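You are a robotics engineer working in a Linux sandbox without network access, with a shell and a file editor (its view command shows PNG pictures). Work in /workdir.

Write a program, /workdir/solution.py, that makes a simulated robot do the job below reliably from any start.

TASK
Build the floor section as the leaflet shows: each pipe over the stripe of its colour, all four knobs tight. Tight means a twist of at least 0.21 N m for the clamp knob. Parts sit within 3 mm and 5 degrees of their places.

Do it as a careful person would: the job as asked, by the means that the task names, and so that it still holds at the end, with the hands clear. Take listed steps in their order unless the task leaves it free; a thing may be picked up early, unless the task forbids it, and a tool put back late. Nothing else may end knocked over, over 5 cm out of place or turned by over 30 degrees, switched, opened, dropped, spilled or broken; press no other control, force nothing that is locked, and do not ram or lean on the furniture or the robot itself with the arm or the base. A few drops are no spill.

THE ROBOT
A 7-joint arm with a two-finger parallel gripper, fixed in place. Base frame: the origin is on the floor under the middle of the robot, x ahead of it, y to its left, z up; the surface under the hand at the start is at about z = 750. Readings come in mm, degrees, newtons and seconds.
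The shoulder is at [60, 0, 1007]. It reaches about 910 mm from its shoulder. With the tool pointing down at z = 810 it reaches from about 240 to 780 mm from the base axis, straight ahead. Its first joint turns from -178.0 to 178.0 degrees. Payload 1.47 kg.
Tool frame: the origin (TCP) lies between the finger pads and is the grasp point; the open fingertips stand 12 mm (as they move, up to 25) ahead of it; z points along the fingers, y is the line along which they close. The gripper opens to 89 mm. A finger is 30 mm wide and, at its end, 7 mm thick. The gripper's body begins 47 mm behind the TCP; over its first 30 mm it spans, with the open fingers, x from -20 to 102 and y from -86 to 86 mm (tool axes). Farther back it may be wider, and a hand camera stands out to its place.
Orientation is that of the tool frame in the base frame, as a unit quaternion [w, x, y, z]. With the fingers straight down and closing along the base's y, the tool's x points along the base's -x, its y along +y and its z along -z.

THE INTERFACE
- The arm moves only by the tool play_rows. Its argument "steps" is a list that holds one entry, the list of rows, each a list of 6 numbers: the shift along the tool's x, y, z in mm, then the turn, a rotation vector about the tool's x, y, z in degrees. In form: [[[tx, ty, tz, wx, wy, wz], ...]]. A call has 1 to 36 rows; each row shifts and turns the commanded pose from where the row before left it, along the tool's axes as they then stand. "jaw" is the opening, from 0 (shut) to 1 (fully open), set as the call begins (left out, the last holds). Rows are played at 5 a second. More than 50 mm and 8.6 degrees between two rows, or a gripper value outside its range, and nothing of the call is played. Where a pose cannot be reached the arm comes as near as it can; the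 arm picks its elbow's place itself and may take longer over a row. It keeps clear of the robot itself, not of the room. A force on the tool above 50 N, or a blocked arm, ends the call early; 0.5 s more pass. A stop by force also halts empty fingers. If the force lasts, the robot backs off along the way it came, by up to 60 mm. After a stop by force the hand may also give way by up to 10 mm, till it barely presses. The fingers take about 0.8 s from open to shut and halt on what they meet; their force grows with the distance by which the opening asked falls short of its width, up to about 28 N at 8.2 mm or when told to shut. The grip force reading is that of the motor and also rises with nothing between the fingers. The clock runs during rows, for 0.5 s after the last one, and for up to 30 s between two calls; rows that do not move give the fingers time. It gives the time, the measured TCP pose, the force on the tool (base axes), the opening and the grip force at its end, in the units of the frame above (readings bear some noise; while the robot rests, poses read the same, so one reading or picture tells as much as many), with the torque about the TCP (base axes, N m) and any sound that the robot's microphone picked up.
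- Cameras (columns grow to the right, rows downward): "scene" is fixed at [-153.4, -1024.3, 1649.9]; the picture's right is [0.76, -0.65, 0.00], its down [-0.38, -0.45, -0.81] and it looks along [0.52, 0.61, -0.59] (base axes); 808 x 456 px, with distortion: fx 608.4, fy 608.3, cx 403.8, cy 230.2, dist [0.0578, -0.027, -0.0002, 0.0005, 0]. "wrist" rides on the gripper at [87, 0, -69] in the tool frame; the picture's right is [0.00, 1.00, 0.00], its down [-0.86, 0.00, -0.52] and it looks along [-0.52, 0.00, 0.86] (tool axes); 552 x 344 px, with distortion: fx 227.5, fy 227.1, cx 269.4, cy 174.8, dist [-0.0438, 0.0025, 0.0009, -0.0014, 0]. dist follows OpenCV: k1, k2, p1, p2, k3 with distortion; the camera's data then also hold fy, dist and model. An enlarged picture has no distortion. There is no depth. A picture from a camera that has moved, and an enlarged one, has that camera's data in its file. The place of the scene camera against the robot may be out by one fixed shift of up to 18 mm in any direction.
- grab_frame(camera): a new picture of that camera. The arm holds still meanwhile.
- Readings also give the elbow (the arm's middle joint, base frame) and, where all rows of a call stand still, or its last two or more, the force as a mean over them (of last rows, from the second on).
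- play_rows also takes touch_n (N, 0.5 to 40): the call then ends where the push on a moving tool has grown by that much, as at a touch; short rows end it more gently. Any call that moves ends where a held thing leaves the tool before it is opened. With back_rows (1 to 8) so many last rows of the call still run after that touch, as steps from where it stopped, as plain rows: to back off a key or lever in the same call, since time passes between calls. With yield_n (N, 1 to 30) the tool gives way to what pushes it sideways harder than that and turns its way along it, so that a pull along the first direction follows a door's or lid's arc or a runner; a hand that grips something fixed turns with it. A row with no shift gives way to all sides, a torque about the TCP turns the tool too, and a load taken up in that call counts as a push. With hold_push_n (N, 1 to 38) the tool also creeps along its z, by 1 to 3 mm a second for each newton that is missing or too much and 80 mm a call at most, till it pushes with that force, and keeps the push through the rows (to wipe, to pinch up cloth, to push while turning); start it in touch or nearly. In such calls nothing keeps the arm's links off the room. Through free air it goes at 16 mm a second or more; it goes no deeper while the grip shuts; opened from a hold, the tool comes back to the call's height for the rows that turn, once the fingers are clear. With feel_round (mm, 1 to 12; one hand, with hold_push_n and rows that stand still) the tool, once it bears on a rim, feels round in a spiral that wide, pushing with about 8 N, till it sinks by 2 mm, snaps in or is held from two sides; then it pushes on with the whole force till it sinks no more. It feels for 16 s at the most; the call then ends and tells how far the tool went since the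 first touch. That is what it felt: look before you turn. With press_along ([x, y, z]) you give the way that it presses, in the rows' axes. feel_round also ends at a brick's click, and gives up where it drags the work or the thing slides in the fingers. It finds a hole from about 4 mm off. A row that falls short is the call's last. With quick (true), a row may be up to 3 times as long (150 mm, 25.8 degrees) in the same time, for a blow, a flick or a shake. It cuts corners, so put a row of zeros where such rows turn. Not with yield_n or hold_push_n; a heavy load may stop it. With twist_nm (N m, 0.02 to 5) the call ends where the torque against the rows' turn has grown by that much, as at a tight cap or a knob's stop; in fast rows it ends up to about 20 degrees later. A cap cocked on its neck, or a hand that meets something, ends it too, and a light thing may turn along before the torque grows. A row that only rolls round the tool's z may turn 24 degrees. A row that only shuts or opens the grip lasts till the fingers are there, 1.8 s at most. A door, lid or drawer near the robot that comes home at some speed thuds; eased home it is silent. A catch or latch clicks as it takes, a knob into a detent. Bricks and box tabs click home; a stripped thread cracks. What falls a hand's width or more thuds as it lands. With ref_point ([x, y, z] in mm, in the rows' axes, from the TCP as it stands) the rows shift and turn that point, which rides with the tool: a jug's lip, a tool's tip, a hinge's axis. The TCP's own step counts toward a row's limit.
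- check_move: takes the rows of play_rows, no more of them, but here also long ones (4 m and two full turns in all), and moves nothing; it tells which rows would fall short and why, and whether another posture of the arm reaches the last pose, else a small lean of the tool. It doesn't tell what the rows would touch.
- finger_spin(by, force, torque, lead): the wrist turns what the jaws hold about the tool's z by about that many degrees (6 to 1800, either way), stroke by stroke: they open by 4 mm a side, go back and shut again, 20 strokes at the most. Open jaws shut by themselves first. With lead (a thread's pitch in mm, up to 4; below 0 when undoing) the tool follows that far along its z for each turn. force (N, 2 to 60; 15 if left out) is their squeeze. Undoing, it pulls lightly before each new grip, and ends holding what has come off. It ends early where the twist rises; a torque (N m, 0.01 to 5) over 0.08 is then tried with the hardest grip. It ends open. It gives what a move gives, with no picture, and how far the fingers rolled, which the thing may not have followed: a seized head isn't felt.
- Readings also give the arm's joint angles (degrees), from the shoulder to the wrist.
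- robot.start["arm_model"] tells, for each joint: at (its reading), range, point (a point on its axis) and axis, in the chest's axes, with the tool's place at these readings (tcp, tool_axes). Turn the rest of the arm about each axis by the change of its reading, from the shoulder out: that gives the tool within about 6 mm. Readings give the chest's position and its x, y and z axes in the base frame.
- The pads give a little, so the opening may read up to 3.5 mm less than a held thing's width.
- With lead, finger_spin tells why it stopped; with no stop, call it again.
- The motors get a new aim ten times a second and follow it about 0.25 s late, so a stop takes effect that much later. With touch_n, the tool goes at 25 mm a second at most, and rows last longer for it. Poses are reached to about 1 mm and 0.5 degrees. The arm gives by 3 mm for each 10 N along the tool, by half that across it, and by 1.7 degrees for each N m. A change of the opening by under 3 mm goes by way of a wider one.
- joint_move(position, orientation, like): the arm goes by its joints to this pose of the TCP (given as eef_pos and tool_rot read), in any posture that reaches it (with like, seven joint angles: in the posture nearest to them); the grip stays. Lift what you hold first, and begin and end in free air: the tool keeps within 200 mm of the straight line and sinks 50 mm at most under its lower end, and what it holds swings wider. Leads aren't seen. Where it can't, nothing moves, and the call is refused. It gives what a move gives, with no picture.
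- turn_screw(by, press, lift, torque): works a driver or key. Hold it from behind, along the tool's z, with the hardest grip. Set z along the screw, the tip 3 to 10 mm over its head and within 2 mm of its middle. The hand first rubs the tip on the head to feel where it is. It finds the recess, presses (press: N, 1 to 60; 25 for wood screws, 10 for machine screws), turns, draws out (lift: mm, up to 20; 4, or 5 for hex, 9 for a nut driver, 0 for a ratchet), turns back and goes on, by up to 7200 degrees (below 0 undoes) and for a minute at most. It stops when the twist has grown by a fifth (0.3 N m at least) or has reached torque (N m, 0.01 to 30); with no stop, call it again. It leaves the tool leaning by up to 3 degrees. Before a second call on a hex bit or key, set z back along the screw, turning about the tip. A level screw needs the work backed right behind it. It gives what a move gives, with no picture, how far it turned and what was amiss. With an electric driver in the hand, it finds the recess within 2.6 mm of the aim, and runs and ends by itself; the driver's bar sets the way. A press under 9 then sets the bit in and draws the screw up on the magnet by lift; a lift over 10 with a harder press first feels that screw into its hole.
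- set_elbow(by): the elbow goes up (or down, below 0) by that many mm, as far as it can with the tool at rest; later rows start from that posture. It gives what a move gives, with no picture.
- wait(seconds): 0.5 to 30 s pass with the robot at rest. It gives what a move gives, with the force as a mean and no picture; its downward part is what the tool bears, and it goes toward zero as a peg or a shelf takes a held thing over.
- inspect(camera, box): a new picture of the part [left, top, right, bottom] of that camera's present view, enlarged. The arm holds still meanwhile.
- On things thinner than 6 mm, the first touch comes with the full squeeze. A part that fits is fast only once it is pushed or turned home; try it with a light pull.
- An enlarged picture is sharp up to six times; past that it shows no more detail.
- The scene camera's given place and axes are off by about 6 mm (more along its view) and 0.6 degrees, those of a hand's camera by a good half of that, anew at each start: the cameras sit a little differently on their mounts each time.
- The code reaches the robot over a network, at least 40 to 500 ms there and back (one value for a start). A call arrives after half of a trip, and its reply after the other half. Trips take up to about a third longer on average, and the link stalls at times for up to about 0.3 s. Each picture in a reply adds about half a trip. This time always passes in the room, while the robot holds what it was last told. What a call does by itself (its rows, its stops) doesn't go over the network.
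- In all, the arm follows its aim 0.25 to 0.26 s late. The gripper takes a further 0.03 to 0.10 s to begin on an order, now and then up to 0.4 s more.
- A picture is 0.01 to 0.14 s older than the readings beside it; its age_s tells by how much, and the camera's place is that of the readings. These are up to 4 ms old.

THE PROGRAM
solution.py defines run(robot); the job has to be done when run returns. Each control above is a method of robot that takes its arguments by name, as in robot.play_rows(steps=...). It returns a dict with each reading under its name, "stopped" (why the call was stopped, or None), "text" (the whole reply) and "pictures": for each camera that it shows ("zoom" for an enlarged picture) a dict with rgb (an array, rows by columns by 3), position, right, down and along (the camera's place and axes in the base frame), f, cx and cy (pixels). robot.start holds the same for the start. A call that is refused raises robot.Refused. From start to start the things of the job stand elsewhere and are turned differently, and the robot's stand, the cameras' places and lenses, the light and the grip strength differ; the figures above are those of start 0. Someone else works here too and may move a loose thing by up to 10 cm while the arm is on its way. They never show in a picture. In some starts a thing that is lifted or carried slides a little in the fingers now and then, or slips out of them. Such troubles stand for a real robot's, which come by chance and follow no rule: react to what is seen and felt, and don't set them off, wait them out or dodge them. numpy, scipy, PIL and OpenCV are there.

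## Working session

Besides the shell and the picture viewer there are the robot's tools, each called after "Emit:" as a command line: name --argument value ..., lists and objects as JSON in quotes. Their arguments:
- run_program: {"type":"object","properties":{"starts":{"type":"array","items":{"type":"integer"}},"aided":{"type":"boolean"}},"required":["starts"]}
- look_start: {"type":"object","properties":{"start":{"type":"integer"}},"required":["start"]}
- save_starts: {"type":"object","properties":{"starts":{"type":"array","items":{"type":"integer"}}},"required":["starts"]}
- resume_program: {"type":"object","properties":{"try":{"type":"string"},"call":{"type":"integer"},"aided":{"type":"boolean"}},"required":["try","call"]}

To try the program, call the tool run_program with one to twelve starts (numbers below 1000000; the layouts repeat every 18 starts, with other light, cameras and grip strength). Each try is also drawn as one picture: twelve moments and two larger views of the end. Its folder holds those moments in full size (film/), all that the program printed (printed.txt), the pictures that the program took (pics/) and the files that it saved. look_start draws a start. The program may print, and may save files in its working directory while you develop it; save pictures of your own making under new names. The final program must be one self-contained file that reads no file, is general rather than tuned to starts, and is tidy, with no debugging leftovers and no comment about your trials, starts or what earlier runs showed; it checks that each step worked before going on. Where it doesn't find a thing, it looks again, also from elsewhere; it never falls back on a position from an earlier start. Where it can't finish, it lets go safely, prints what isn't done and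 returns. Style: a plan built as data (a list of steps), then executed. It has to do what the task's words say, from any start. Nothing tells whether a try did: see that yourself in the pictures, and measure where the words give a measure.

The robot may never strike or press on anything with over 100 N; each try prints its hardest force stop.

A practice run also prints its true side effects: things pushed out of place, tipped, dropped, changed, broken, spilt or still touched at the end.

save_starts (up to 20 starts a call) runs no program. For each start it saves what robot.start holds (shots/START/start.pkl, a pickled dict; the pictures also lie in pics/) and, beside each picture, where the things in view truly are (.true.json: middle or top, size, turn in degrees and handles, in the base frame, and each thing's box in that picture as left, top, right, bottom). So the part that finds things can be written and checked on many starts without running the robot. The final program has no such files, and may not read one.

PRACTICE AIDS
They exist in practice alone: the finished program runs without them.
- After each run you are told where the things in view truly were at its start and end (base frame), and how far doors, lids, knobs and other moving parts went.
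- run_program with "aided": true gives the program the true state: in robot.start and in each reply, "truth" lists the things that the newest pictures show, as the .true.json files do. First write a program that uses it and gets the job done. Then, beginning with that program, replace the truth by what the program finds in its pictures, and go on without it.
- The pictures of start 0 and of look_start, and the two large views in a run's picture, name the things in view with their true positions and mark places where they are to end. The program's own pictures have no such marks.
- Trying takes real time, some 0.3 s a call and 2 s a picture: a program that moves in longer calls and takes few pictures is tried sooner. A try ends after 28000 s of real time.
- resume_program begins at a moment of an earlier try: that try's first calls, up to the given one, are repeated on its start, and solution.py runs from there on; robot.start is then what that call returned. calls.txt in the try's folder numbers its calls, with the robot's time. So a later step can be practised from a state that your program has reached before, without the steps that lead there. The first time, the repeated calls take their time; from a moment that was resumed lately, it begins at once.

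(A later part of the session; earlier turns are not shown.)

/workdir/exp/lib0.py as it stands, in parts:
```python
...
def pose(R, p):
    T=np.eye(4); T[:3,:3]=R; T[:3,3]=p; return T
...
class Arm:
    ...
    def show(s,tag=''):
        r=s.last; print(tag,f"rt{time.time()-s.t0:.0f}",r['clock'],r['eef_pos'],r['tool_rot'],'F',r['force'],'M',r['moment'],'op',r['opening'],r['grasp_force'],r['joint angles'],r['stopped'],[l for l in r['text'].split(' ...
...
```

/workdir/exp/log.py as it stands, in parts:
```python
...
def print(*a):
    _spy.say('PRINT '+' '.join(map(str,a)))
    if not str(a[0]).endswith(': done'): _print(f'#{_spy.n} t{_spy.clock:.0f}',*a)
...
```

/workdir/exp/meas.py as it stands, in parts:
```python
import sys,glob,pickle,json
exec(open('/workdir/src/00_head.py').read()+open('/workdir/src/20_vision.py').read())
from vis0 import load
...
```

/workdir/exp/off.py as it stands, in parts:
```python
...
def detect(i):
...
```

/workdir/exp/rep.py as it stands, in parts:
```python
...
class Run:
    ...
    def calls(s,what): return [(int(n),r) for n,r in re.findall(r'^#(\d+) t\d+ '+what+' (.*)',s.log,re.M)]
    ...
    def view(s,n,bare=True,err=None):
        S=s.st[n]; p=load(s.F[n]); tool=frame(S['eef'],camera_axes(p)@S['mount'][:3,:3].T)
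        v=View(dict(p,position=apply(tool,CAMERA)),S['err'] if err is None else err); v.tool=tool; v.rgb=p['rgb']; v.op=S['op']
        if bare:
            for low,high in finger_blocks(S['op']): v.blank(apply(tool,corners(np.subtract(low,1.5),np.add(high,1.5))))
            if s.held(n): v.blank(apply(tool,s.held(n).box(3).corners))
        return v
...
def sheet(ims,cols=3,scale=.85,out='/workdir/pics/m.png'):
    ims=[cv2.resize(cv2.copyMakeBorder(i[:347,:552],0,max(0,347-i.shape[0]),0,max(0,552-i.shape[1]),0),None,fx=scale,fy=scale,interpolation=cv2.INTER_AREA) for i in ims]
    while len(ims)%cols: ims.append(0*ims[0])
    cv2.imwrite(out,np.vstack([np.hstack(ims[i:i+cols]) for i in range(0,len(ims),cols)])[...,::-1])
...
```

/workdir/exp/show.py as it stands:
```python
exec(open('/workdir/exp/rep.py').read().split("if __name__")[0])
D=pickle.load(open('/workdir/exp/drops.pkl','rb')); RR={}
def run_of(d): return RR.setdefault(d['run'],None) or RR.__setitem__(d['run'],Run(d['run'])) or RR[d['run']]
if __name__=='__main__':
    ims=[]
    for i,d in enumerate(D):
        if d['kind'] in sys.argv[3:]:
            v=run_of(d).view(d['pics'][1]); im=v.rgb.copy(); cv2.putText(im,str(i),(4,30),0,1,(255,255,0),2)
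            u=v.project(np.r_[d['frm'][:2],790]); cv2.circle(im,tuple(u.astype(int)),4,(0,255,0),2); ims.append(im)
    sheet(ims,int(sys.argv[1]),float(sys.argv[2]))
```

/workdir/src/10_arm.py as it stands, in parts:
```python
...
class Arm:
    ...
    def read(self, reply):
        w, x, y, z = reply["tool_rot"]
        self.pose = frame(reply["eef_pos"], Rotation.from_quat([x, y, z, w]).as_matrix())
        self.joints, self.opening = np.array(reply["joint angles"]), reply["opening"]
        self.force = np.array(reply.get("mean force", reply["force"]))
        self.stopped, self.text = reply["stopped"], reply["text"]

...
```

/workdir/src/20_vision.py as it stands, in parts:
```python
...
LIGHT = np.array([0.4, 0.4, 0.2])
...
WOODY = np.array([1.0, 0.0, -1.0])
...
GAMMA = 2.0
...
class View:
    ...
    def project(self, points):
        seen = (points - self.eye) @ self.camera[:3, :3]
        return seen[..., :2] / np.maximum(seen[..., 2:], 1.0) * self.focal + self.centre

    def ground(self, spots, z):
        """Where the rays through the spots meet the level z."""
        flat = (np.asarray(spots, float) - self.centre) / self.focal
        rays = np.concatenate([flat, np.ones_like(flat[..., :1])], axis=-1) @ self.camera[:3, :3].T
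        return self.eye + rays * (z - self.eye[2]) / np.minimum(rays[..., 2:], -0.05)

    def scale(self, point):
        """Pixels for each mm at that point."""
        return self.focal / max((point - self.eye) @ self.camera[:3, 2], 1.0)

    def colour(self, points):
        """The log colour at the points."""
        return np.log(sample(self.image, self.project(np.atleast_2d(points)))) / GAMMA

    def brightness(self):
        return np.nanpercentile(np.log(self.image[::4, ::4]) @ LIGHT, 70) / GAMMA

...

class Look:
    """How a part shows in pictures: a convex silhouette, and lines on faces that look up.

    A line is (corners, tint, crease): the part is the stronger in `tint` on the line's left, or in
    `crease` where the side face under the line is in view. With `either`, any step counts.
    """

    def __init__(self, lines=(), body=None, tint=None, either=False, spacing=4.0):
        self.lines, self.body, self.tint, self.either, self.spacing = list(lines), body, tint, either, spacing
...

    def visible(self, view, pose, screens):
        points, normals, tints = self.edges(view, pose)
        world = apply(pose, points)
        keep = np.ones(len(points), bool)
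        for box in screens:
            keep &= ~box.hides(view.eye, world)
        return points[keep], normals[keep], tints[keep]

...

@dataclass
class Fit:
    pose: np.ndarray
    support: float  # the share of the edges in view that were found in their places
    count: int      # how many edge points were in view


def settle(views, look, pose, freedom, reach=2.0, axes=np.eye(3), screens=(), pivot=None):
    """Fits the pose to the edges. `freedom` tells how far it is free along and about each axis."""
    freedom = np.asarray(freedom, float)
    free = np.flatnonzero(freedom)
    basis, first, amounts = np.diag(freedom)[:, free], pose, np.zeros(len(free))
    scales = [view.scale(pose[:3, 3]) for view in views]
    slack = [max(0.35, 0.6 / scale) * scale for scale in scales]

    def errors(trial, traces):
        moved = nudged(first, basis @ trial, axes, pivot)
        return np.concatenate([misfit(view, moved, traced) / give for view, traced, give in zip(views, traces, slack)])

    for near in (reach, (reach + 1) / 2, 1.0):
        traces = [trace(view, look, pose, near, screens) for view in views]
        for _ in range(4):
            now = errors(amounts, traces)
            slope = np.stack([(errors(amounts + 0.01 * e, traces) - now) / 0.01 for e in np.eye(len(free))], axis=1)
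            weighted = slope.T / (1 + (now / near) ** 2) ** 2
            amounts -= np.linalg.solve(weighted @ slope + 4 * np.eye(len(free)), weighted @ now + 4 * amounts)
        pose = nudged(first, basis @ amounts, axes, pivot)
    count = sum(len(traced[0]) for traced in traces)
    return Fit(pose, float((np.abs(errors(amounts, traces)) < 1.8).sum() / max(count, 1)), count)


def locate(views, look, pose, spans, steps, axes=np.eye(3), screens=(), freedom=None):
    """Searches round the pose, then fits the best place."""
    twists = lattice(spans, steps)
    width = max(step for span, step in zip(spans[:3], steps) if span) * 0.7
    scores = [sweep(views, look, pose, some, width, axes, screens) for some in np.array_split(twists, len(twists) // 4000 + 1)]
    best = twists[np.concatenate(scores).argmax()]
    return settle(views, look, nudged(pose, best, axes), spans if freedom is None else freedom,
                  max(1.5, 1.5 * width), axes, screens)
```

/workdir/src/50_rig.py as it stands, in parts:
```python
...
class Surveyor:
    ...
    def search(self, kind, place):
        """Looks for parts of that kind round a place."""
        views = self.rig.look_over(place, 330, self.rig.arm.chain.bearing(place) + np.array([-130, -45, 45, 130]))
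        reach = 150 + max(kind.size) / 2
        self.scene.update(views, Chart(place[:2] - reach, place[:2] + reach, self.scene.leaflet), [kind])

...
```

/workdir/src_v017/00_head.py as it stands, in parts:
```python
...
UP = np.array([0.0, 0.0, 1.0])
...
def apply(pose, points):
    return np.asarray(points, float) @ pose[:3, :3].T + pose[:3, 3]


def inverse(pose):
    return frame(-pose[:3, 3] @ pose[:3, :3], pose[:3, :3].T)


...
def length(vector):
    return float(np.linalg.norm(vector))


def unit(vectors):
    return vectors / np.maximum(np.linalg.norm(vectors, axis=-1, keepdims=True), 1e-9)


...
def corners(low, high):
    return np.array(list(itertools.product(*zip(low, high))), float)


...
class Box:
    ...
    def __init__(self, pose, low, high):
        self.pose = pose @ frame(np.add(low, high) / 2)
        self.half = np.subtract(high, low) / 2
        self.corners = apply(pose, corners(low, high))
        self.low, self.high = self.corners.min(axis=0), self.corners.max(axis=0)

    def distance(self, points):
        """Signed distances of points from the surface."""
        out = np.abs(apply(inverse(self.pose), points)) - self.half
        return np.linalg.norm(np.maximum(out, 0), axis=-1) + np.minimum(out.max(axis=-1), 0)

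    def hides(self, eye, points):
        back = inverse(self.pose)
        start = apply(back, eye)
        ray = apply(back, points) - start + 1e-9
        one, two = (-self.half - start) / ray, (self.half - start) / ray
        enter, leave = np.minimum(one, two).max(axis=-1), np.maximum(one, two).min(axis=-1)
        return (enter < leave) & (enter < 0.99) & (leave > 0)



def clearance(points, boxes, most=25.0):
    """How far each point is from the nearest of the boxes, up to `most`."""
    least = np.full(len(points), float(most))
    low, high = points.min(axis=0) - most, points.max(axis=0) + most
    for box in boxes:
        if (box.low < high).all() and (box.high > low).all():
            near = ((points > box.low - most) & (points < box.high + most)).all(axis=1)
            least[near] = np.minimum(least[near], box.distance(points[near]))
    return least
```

View /workdir/pics/m1.png

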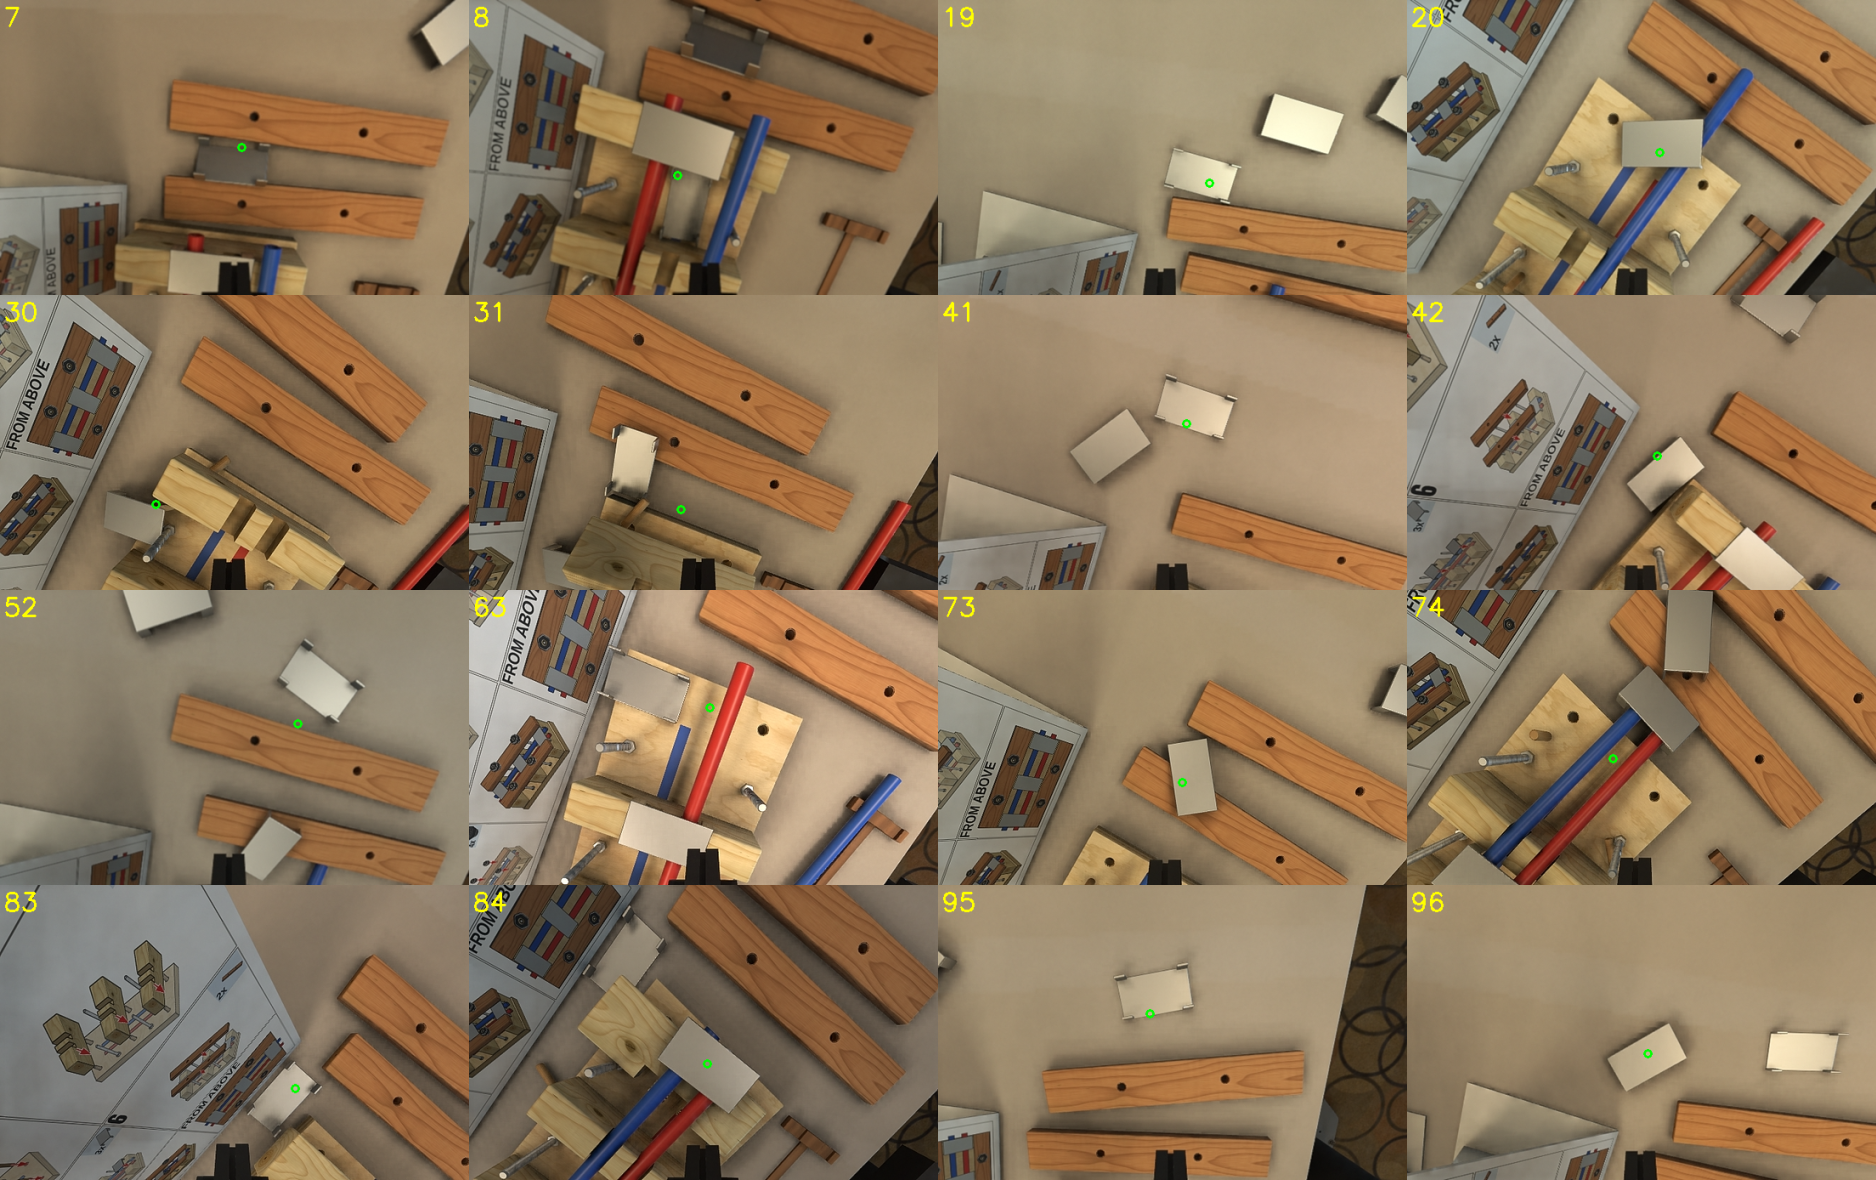

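View /workdir/pics/m.png

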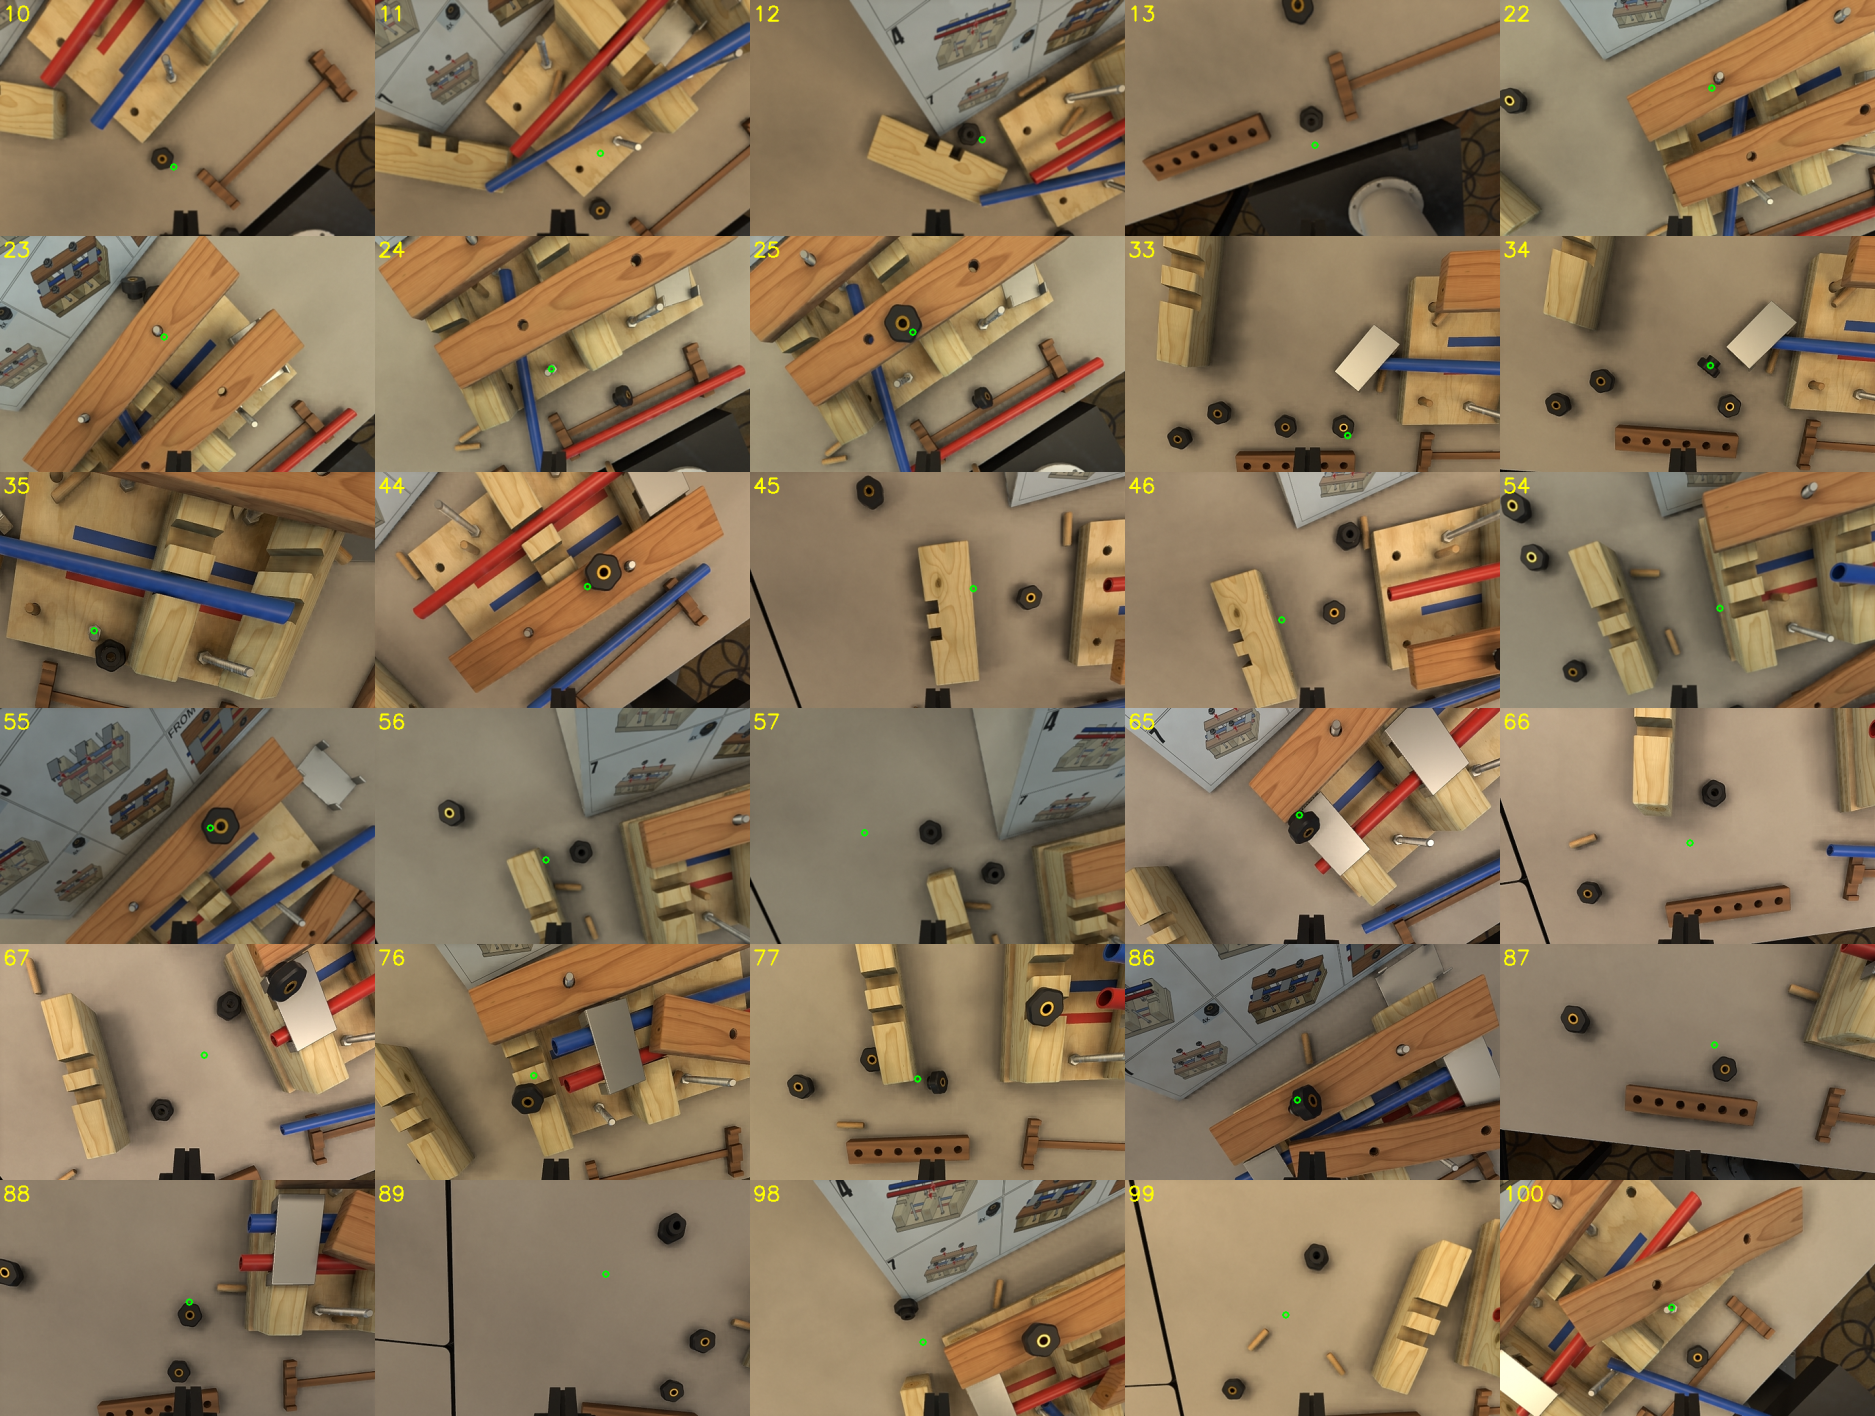

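```bash
cd /workdir && cat > exp/c2.py <<'E'
exec(open('/workdir/exp/show.py').read().split("if __name__==")[0])
ims=[]
R=Run('019_start28')
for kind in ('guard','knob'):
    n=[n for n,r in R.calls('check_hold') if r.startswith(kind)][0]; ims.append(R.view(n).rgb)
R=Run('019_start23')
n=[n for n,r in R.calls('check_hold') if r.startswith('joist')][0]; ims.append(R.view(n).rgb)
def crop(i,k,xy,w=60):
    v=run_of(D[i]).view(D[i]['pics'][1]); P=v.ground(np.array(xy,float),760); v=run_of(D[i]).view(D[i]['pics'][k]); u=v.project(P)
    M=np.array([[552/2/w/1.6,0,276-u[0]*552/2/w/1.6],[0,552/2/w/1.6,173-u[1]*552/2/w/1.6]]); return cv2.warpAffine(v.rgb,M,(552,347),flags=cv2.INTER_CUBIC)
ims+=[crop(95,k,(257,126),50) for k in (0,1,2)]+[crop(34,k,(308,190),22) for k in (0,1,2)]+[crop(77,k,(275,202),22) for k in (0,1)]+[crop(66,1,(314,124),22)]
sheet(ims,3,1)
E
python3 exp/c2.py && echo ok
```

```text
Traceback (most recent call last):
  File "/workdir/exp/c2.py", line 5, in <module>
    n=[n for n,r in R.calls('check_hold') if r.startswith(kind)][0]; ims.append(R.view(n).rgb)
      ~~~~~~~~~~~~~~~~~~~~~~~~~~~~~~~~~~~~~~~~~~~~~~~~~~~~~~~~~~^^^
IndexError: list index out of range
```

```bash
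cd /workdir && sed -i "s/^R=Run('019_start28')/R=Run('019_start26')/" exp/c2.py && python3 exp/c2.py && echo ok
```

```text
ok
```

View /workdir/pics/m.png

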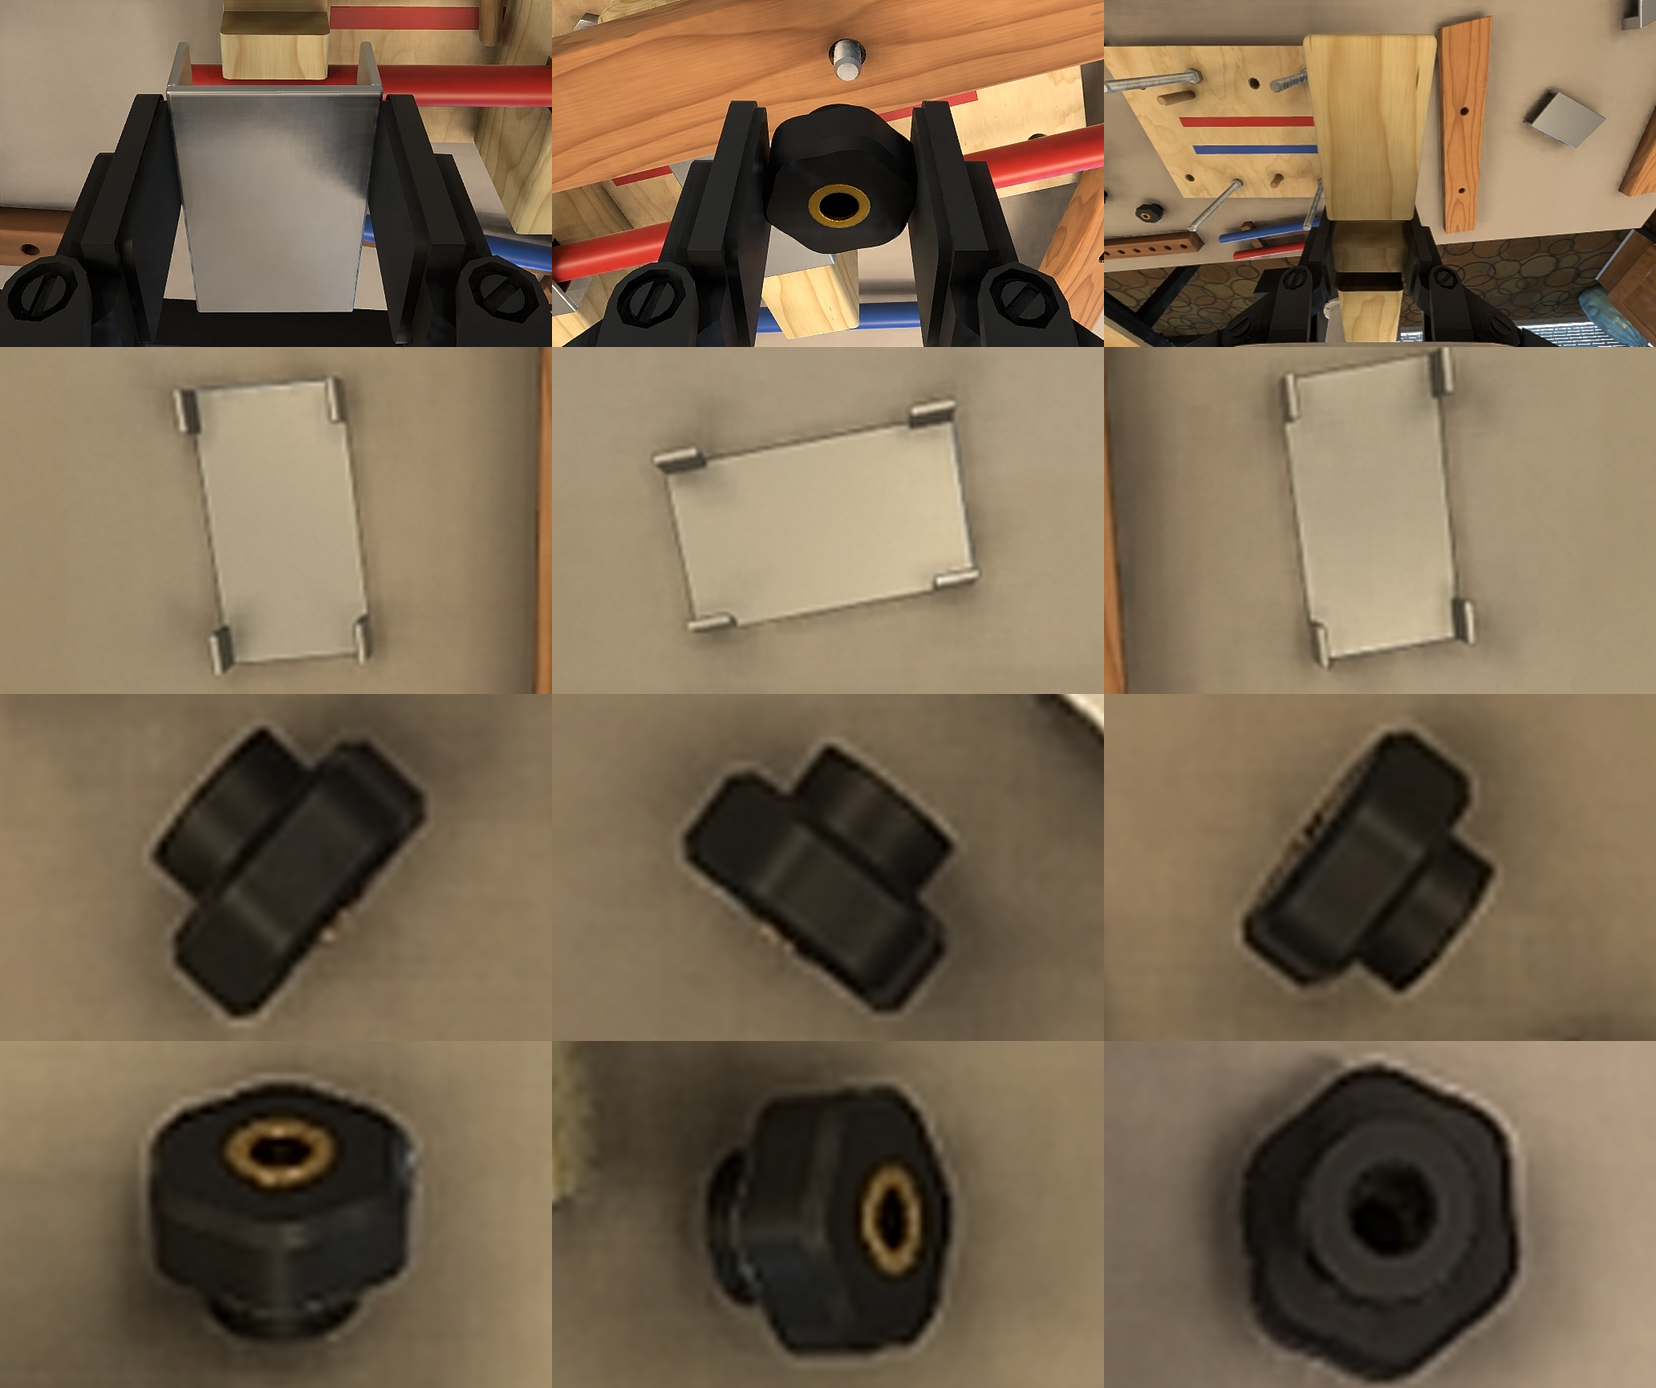

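```bash
cd /workdir && cp -r src src_v019 && python3 - <<'E'
import re
s=open('src/20_vision.py').read()
a=s.index('class Look:'); b=s.index('    def visible(self, view, pose, screens):')
s=s[:a]+'''@dataclass
class Line:
    """A path on a face of a part, which is the stronger in `tint` on the path's left.

    Where the side face beyond the path is in view, it is the stronger in `crease`.
    """
    path: np.ndarray
    tint: np.ndarray = field(default_factory=LIGHT.copy)
    crease: np.ndarray = field(default_factory=LIGHT.copy)
    normal: np.ndarray = field(default_factory=UP.copy)

    def placed(self, pose):
        return Line(apply(pose, self.path), self.tint, self.crease, pose[:3, :3] @ self.normal)

    def marks(self, spacing):
        for a, b in zip(self.path, self.path[1:]):
            count = max(1, round(length(b - a) / spacing))
            for share in (np.arange(count) + 0.5) / count:
                yield a + (b - a) * share, unit(b - a), self.normal, self.tint, self.crease


class Look:
    """How a thing shows in pictures: lines, and the silhouette of convex bodies. With `either`, any step counts."""

    def __init__(self, lines=(), bodies=(), tint=LIGHT, either=False, spacing=4.0):
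        self.lines, self.bodies, self.tint, self.either, self.spacing = list(lines), bodies, tint, either, spacing
        self.marks = np.reshape([mark for line in lines for mark in line.marks(spacing)], (-1, 5, 3)).transpose(1, 0, 2)
        self.outward = np.cross(self.marks[1], self.marks[2])

    def anywhere(self):
        """The same look, for a part in front of things of any colour."""
        look = copy.copy(self)
        look.either = True
        return look

    def edges(self, view, pose):
        """Edge points in the part's axes, their outward normals in the picture, and their tints."""
        points, ways, faces, tints, creases = self.marks
        toward = unit(apply(inverse(pose), view.eye) - points)
        facing = (toward * faces).sum(axis=1)
        tints = np.where(((toward * self.outward).sum(axis=1) > 0.12 * facing)[:, None], creases, tints)
        along = unit(view.project(apply(pose, points + ways)) - view.project(apply(pose, points)))
        found = [(points[facing > 0.2], (along[:, ::-1] * [-1, 1])[facing > 0.2], tints[facing > 0.2])]
        outlines = [self.outline(view, pose, body) for body in self.bodies]
        for points, normals, spots in outlines:
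            free = np.ones(len(points), bool)
            for _, other_normals, other_spots in outlines:
                if other_spots is not spots:
                    free &= (spots @ other_normals.T - (other_spots * other_normals).sum(axis=1)).max(axis=1) > 0.5
            found.append((points[free], normals[free], np.tile(self.tint, (free.sum(), 1))))
        return [np.concatenate(column) for column in zip(*found)]

    def outline(self, view, pose, body):
        """Points round the silhouette of a convex body, with their normals and their spots in the picture."""
        spots = view.project(apply(pose, body))
        order = cv2.convexHull(spots.astype(np.float32), returnPoints=False).ravel()
        sides = np.roll(spots[order], -1, axis=0) - spots[order]
        lengths = np.linalg.norm(sides, axis=1) / view.scale(pose[:3, 3])
        count = int(np.clip(lengths.sum() / self.spacing, 24, 160))
        reach = np.r_[0, np.cumsum(np.minimum(lengths, 0.14 * lengths.sum()))]  # so that the ends of a long thing count too
        at = np.interp((np.arange(count) + 0.5) / count * reach[-1], reach, np.arange(len(reach)))
        side, share = at.astype(int), (at % 1)[:, None]
        points = body[order[side]] * (1 - share) + body[np.roll(order, -1)[side]] * share
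        return points, unit(sides[side])[:, ::-1] * [1, -1], view.project(apply(pose, points))

'''+s[b:]
s=s.replace('''        for box in screens:
            keep &= ~box.hides(view.eye, world)
        return points[keep]''','''        keep = ~hidden(view.eye, apply(pose, points), screens)
        return points[keep]''').replace('''        world = apply(pose, points)
        keep = np.ones(len(points), bool)
''','')
s=s.replace('''    def ground(self, spots, z):
        """Where the rays through the spots meet the level z."""
        flat = (np.asarray(spots, float) - self.centre) / self.focal
        rays = np.concatenate([flat, np.ones_like(flat[..., :1])], axis=-1) @ self.camera[:3, :3].T
        return self.eye + rays * (z - self.eye[2]) / np.minimum(rays[..., 2:], -0.05)
''','''    def rays(self, spots):
        flat = (np.asarray(spots, float) - self.centre) / self.focal
        return unit(np.concatenate([flat, np.ones_like(flat[..., :1])], axis=-1) @ self.camera[:3, :3].T)

    def ground(self, spots, z):
        """Where the rays through the spots meet the level z."""
        rays = self.rays(spots)
        return self.eye + rays * (z - self.eye[2]) / np.minimum(rays[..., 2:], -0.05)

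    def tinted(self, tint):
        return np.log(self.image) @ (tint / GAMMA).astype(np.float32)

    @functools.cached_property
    def segments(self):
        """The two ends of each straight edge."""
        detector, found = cv2.createLineSegmentDetector(quant=1.2), [np.zeros((0, 2, 2))]
        for tint in (LIGHT, WOODY):
            image = self.tinted(tint)
            ends = detector.detect(np.nan_to_num((image - np.nanmedian(image)) * 100 + 150).clip(0, 255).astype(np.uint8))[0]
            found += [] if ends is None else [ends.reshape(-1, 2, 2)]
        ends = np.concatenate(found)
        return ends[np.linalg.norm(ends[:, 1] - ends[:, 0], axis=1) > 13]
''')
s=s.replace("np.nanpercentile(np.log(self.image[::4, ::4]) @ LIGHT, 70) / GAMMA","np.nanpercentile(self.tinted(LIGHT)[::4, ::4], 70)")
s=s.replace('''    count: int      # how many edge points were in view
''','''    count: int      # how many edge points were in view

    def merit(self):
        return (self.support - 0.5) * self.count
''')
open('src/20_vision.py','w').write(s)
s=open('src/00_head.py').read()
s=s.replace('''        return (enter < leave) & (enter < 0.99) & (leave > 0)



''','''        return (enter < leave) & (enter < 0.99) & (leave > 0)


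def among(boxes, points, margin=0.0):
    """The boxes that reach into the space round the points."""
    if not len(boxes) or not len(points):
        return []
    bounds = np.array([box.bounds for box in boxes])
    near = (bounds[:, 0] < points.max(axis=0) + margin) & (bounds[:, 1] > points.min(axis=0) - margin)
    return list(itertools.compress(boxes, near.all(axis=1)))


def hidden(eye, points, boxes):
    """Which of the points the boxes hide from the eye."""
    result = np.zeros(len(points), bool)
    for box in among(boxes, np.vstack([points, eye])):
        result |= box.hides(eye, points)
    return result


''')
s=s.replace("        self.low, self.high = self.corners.min(axis=0), self.corners.max(axis=0)\n","        self.low, self.high = self.bounds = np.array([self.corners.min(axis=0), self.corners.max(axis=0)])\n        self.back = inverse(self.pose)\n")
s=s.replace("np.abs(apply(inverse(self.pose), points))","np.abs(apply(self.back, points))").replace('''        back = inverse(self.pose)
        start = apply(back, eye)
        ray = apply(back, points)''','''        start = apply(self.back, eye)
        ray = apply(self.back, points)''')
s=s.replace('''    low, high = points.min(axis=0) - most, points.max(axis=0) + most
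    for box in boxes:
        if (box.low < high).all() and (box.high > low).all():
            near = ((points > box.low - most) & (points < box.high + most)).all(axis=1)
            least[near] = np.minimum(least[near], box.distance(points[near]))
''','''    for box in among(boxes, points, most):
        near = ((points > box.low - most) & (points < box.high + most)).all(axis=1)
        least[near] = np.minimum(least[near], box.distance(points[near]))
''')
open('src/00_head.py','w').write(s)
E
python3 exp/show.py 5 .68 dowel && echo ok
```

```text
Traceback (most recent call last):
  File "/workdir/exp/show.py", line 1, in <module>
    exec(open('/workdir/exp/rep.py').read().split("if __name__")[0])
    ~~~~^^^^^^^^^^^^^^^^^^^^^^^^^^^^^^^^^^^^^^^^^^^^^^^^^^^^^^^^^^^^
  File "<string>", line 4, in <module>
  File "<string>", line 620, in <module>
  File "<string>", line 617, in stripes
  File "<string>", line 441, in __init__
AttributeError: 'tuple' object has no attribute 'marks'
```

```bash
cd /workdir && cat > exp/c3.py <<'E'
exec(open('/workdir/exp/show.py').read().split("if __name__==")[0])
for name in sorted(glob.glob('/workdir/runs/019_*')):
    t=open(name+'/log.txt').read(); m=re.search(r'take_stock (.*)',t)
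    if m:
        P=m.group(1).split(' | '); c={}
        for p in P: c.setdefault(p.split(' [')[0],[]).append(p.split()[-1])
        print(name[-2:],{k:' '.join(v) for k,v in c.items() if k in('dowel','knob','guard','dowel holder')},len(P))
E
sed -i 's/glob.glob(.\/workdir\/src\/\*.py.)/glob.glob(__import__("os").environ.get("SRC","\/workdir\/src")+"\/*.py")/' exp/rep.py; SRC=src_v019 python3 exp/c3.py; SRC=src_v019 python3 exp/show.py 5 .68 dowel && echo ok
```

```text
19 {'guard': '1.00 0.98 0.96', 'knob': '0.97 0.97 0.93 0.80', 'dowel': '1.00 1.00 0.99 0.92 0.91 0.87'} 20
21 {'dowel holder': '0.71', 'guard': '1.00 0.99 0.99', 'knob': '0.99 0.97 0.93 0.78', 'dowel': '1.00 1.00 1.00 1.00 0.82 0.57'} 21
22 {'dowel holder': '0.70', 'guard': '1.00 0.99 0.98', 'knob': '0.95 0.91 0.86 0.85', 'dowel': '1.00 1.00 1.00 1.00 0.99 0.78'} 21
23 {'guard': '0.99 0.97 0.91', 'knob': '1.00 0.99 0.95 0.91', 'dowel': '1.00 0.99 0.99 0.99 0.98 0.96'} 20
24 {'dowel holder': '0.76', 'guard': '1.00 0.97 0.97', 'knob': '0.96 0.96 0.95 0.95', 'dowel': '1.00 1.00 1.00 1.00 1.00 1.00'} 21
26 {'guard': '0.96 0.94 0.88', 'knob': '0.97 0.94 0.80 0.78', 'dowel': '1.00 1.00 0.99 0.99 0.85 0.74'} 20
28 {'dowel holder': '0.59', 'guard': '1.00 1.00 0.99', 'knob': '0.99 0.94 0.87 0.77', 'dowel': '1.00 1.00 1.00 0.98 0.91 0.83'} 21
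30 {'dowel holder': '0.70', 'guard': '1.00 0.96 0.94', 'knob': '1.00 1.00 0.83 0.83', 'dowel': '1.00 1.00 1.00 1.00 0.98 0.91'} 21
34 {'dowel holder': '0.80', 'guard': '1.00 1.00 1.00', 'knob': '1.00 0.93 0.91 0.84', 'dowel': '1.00 1.00 0.98 0.90L 0.86 0.71'} 21
ok
```

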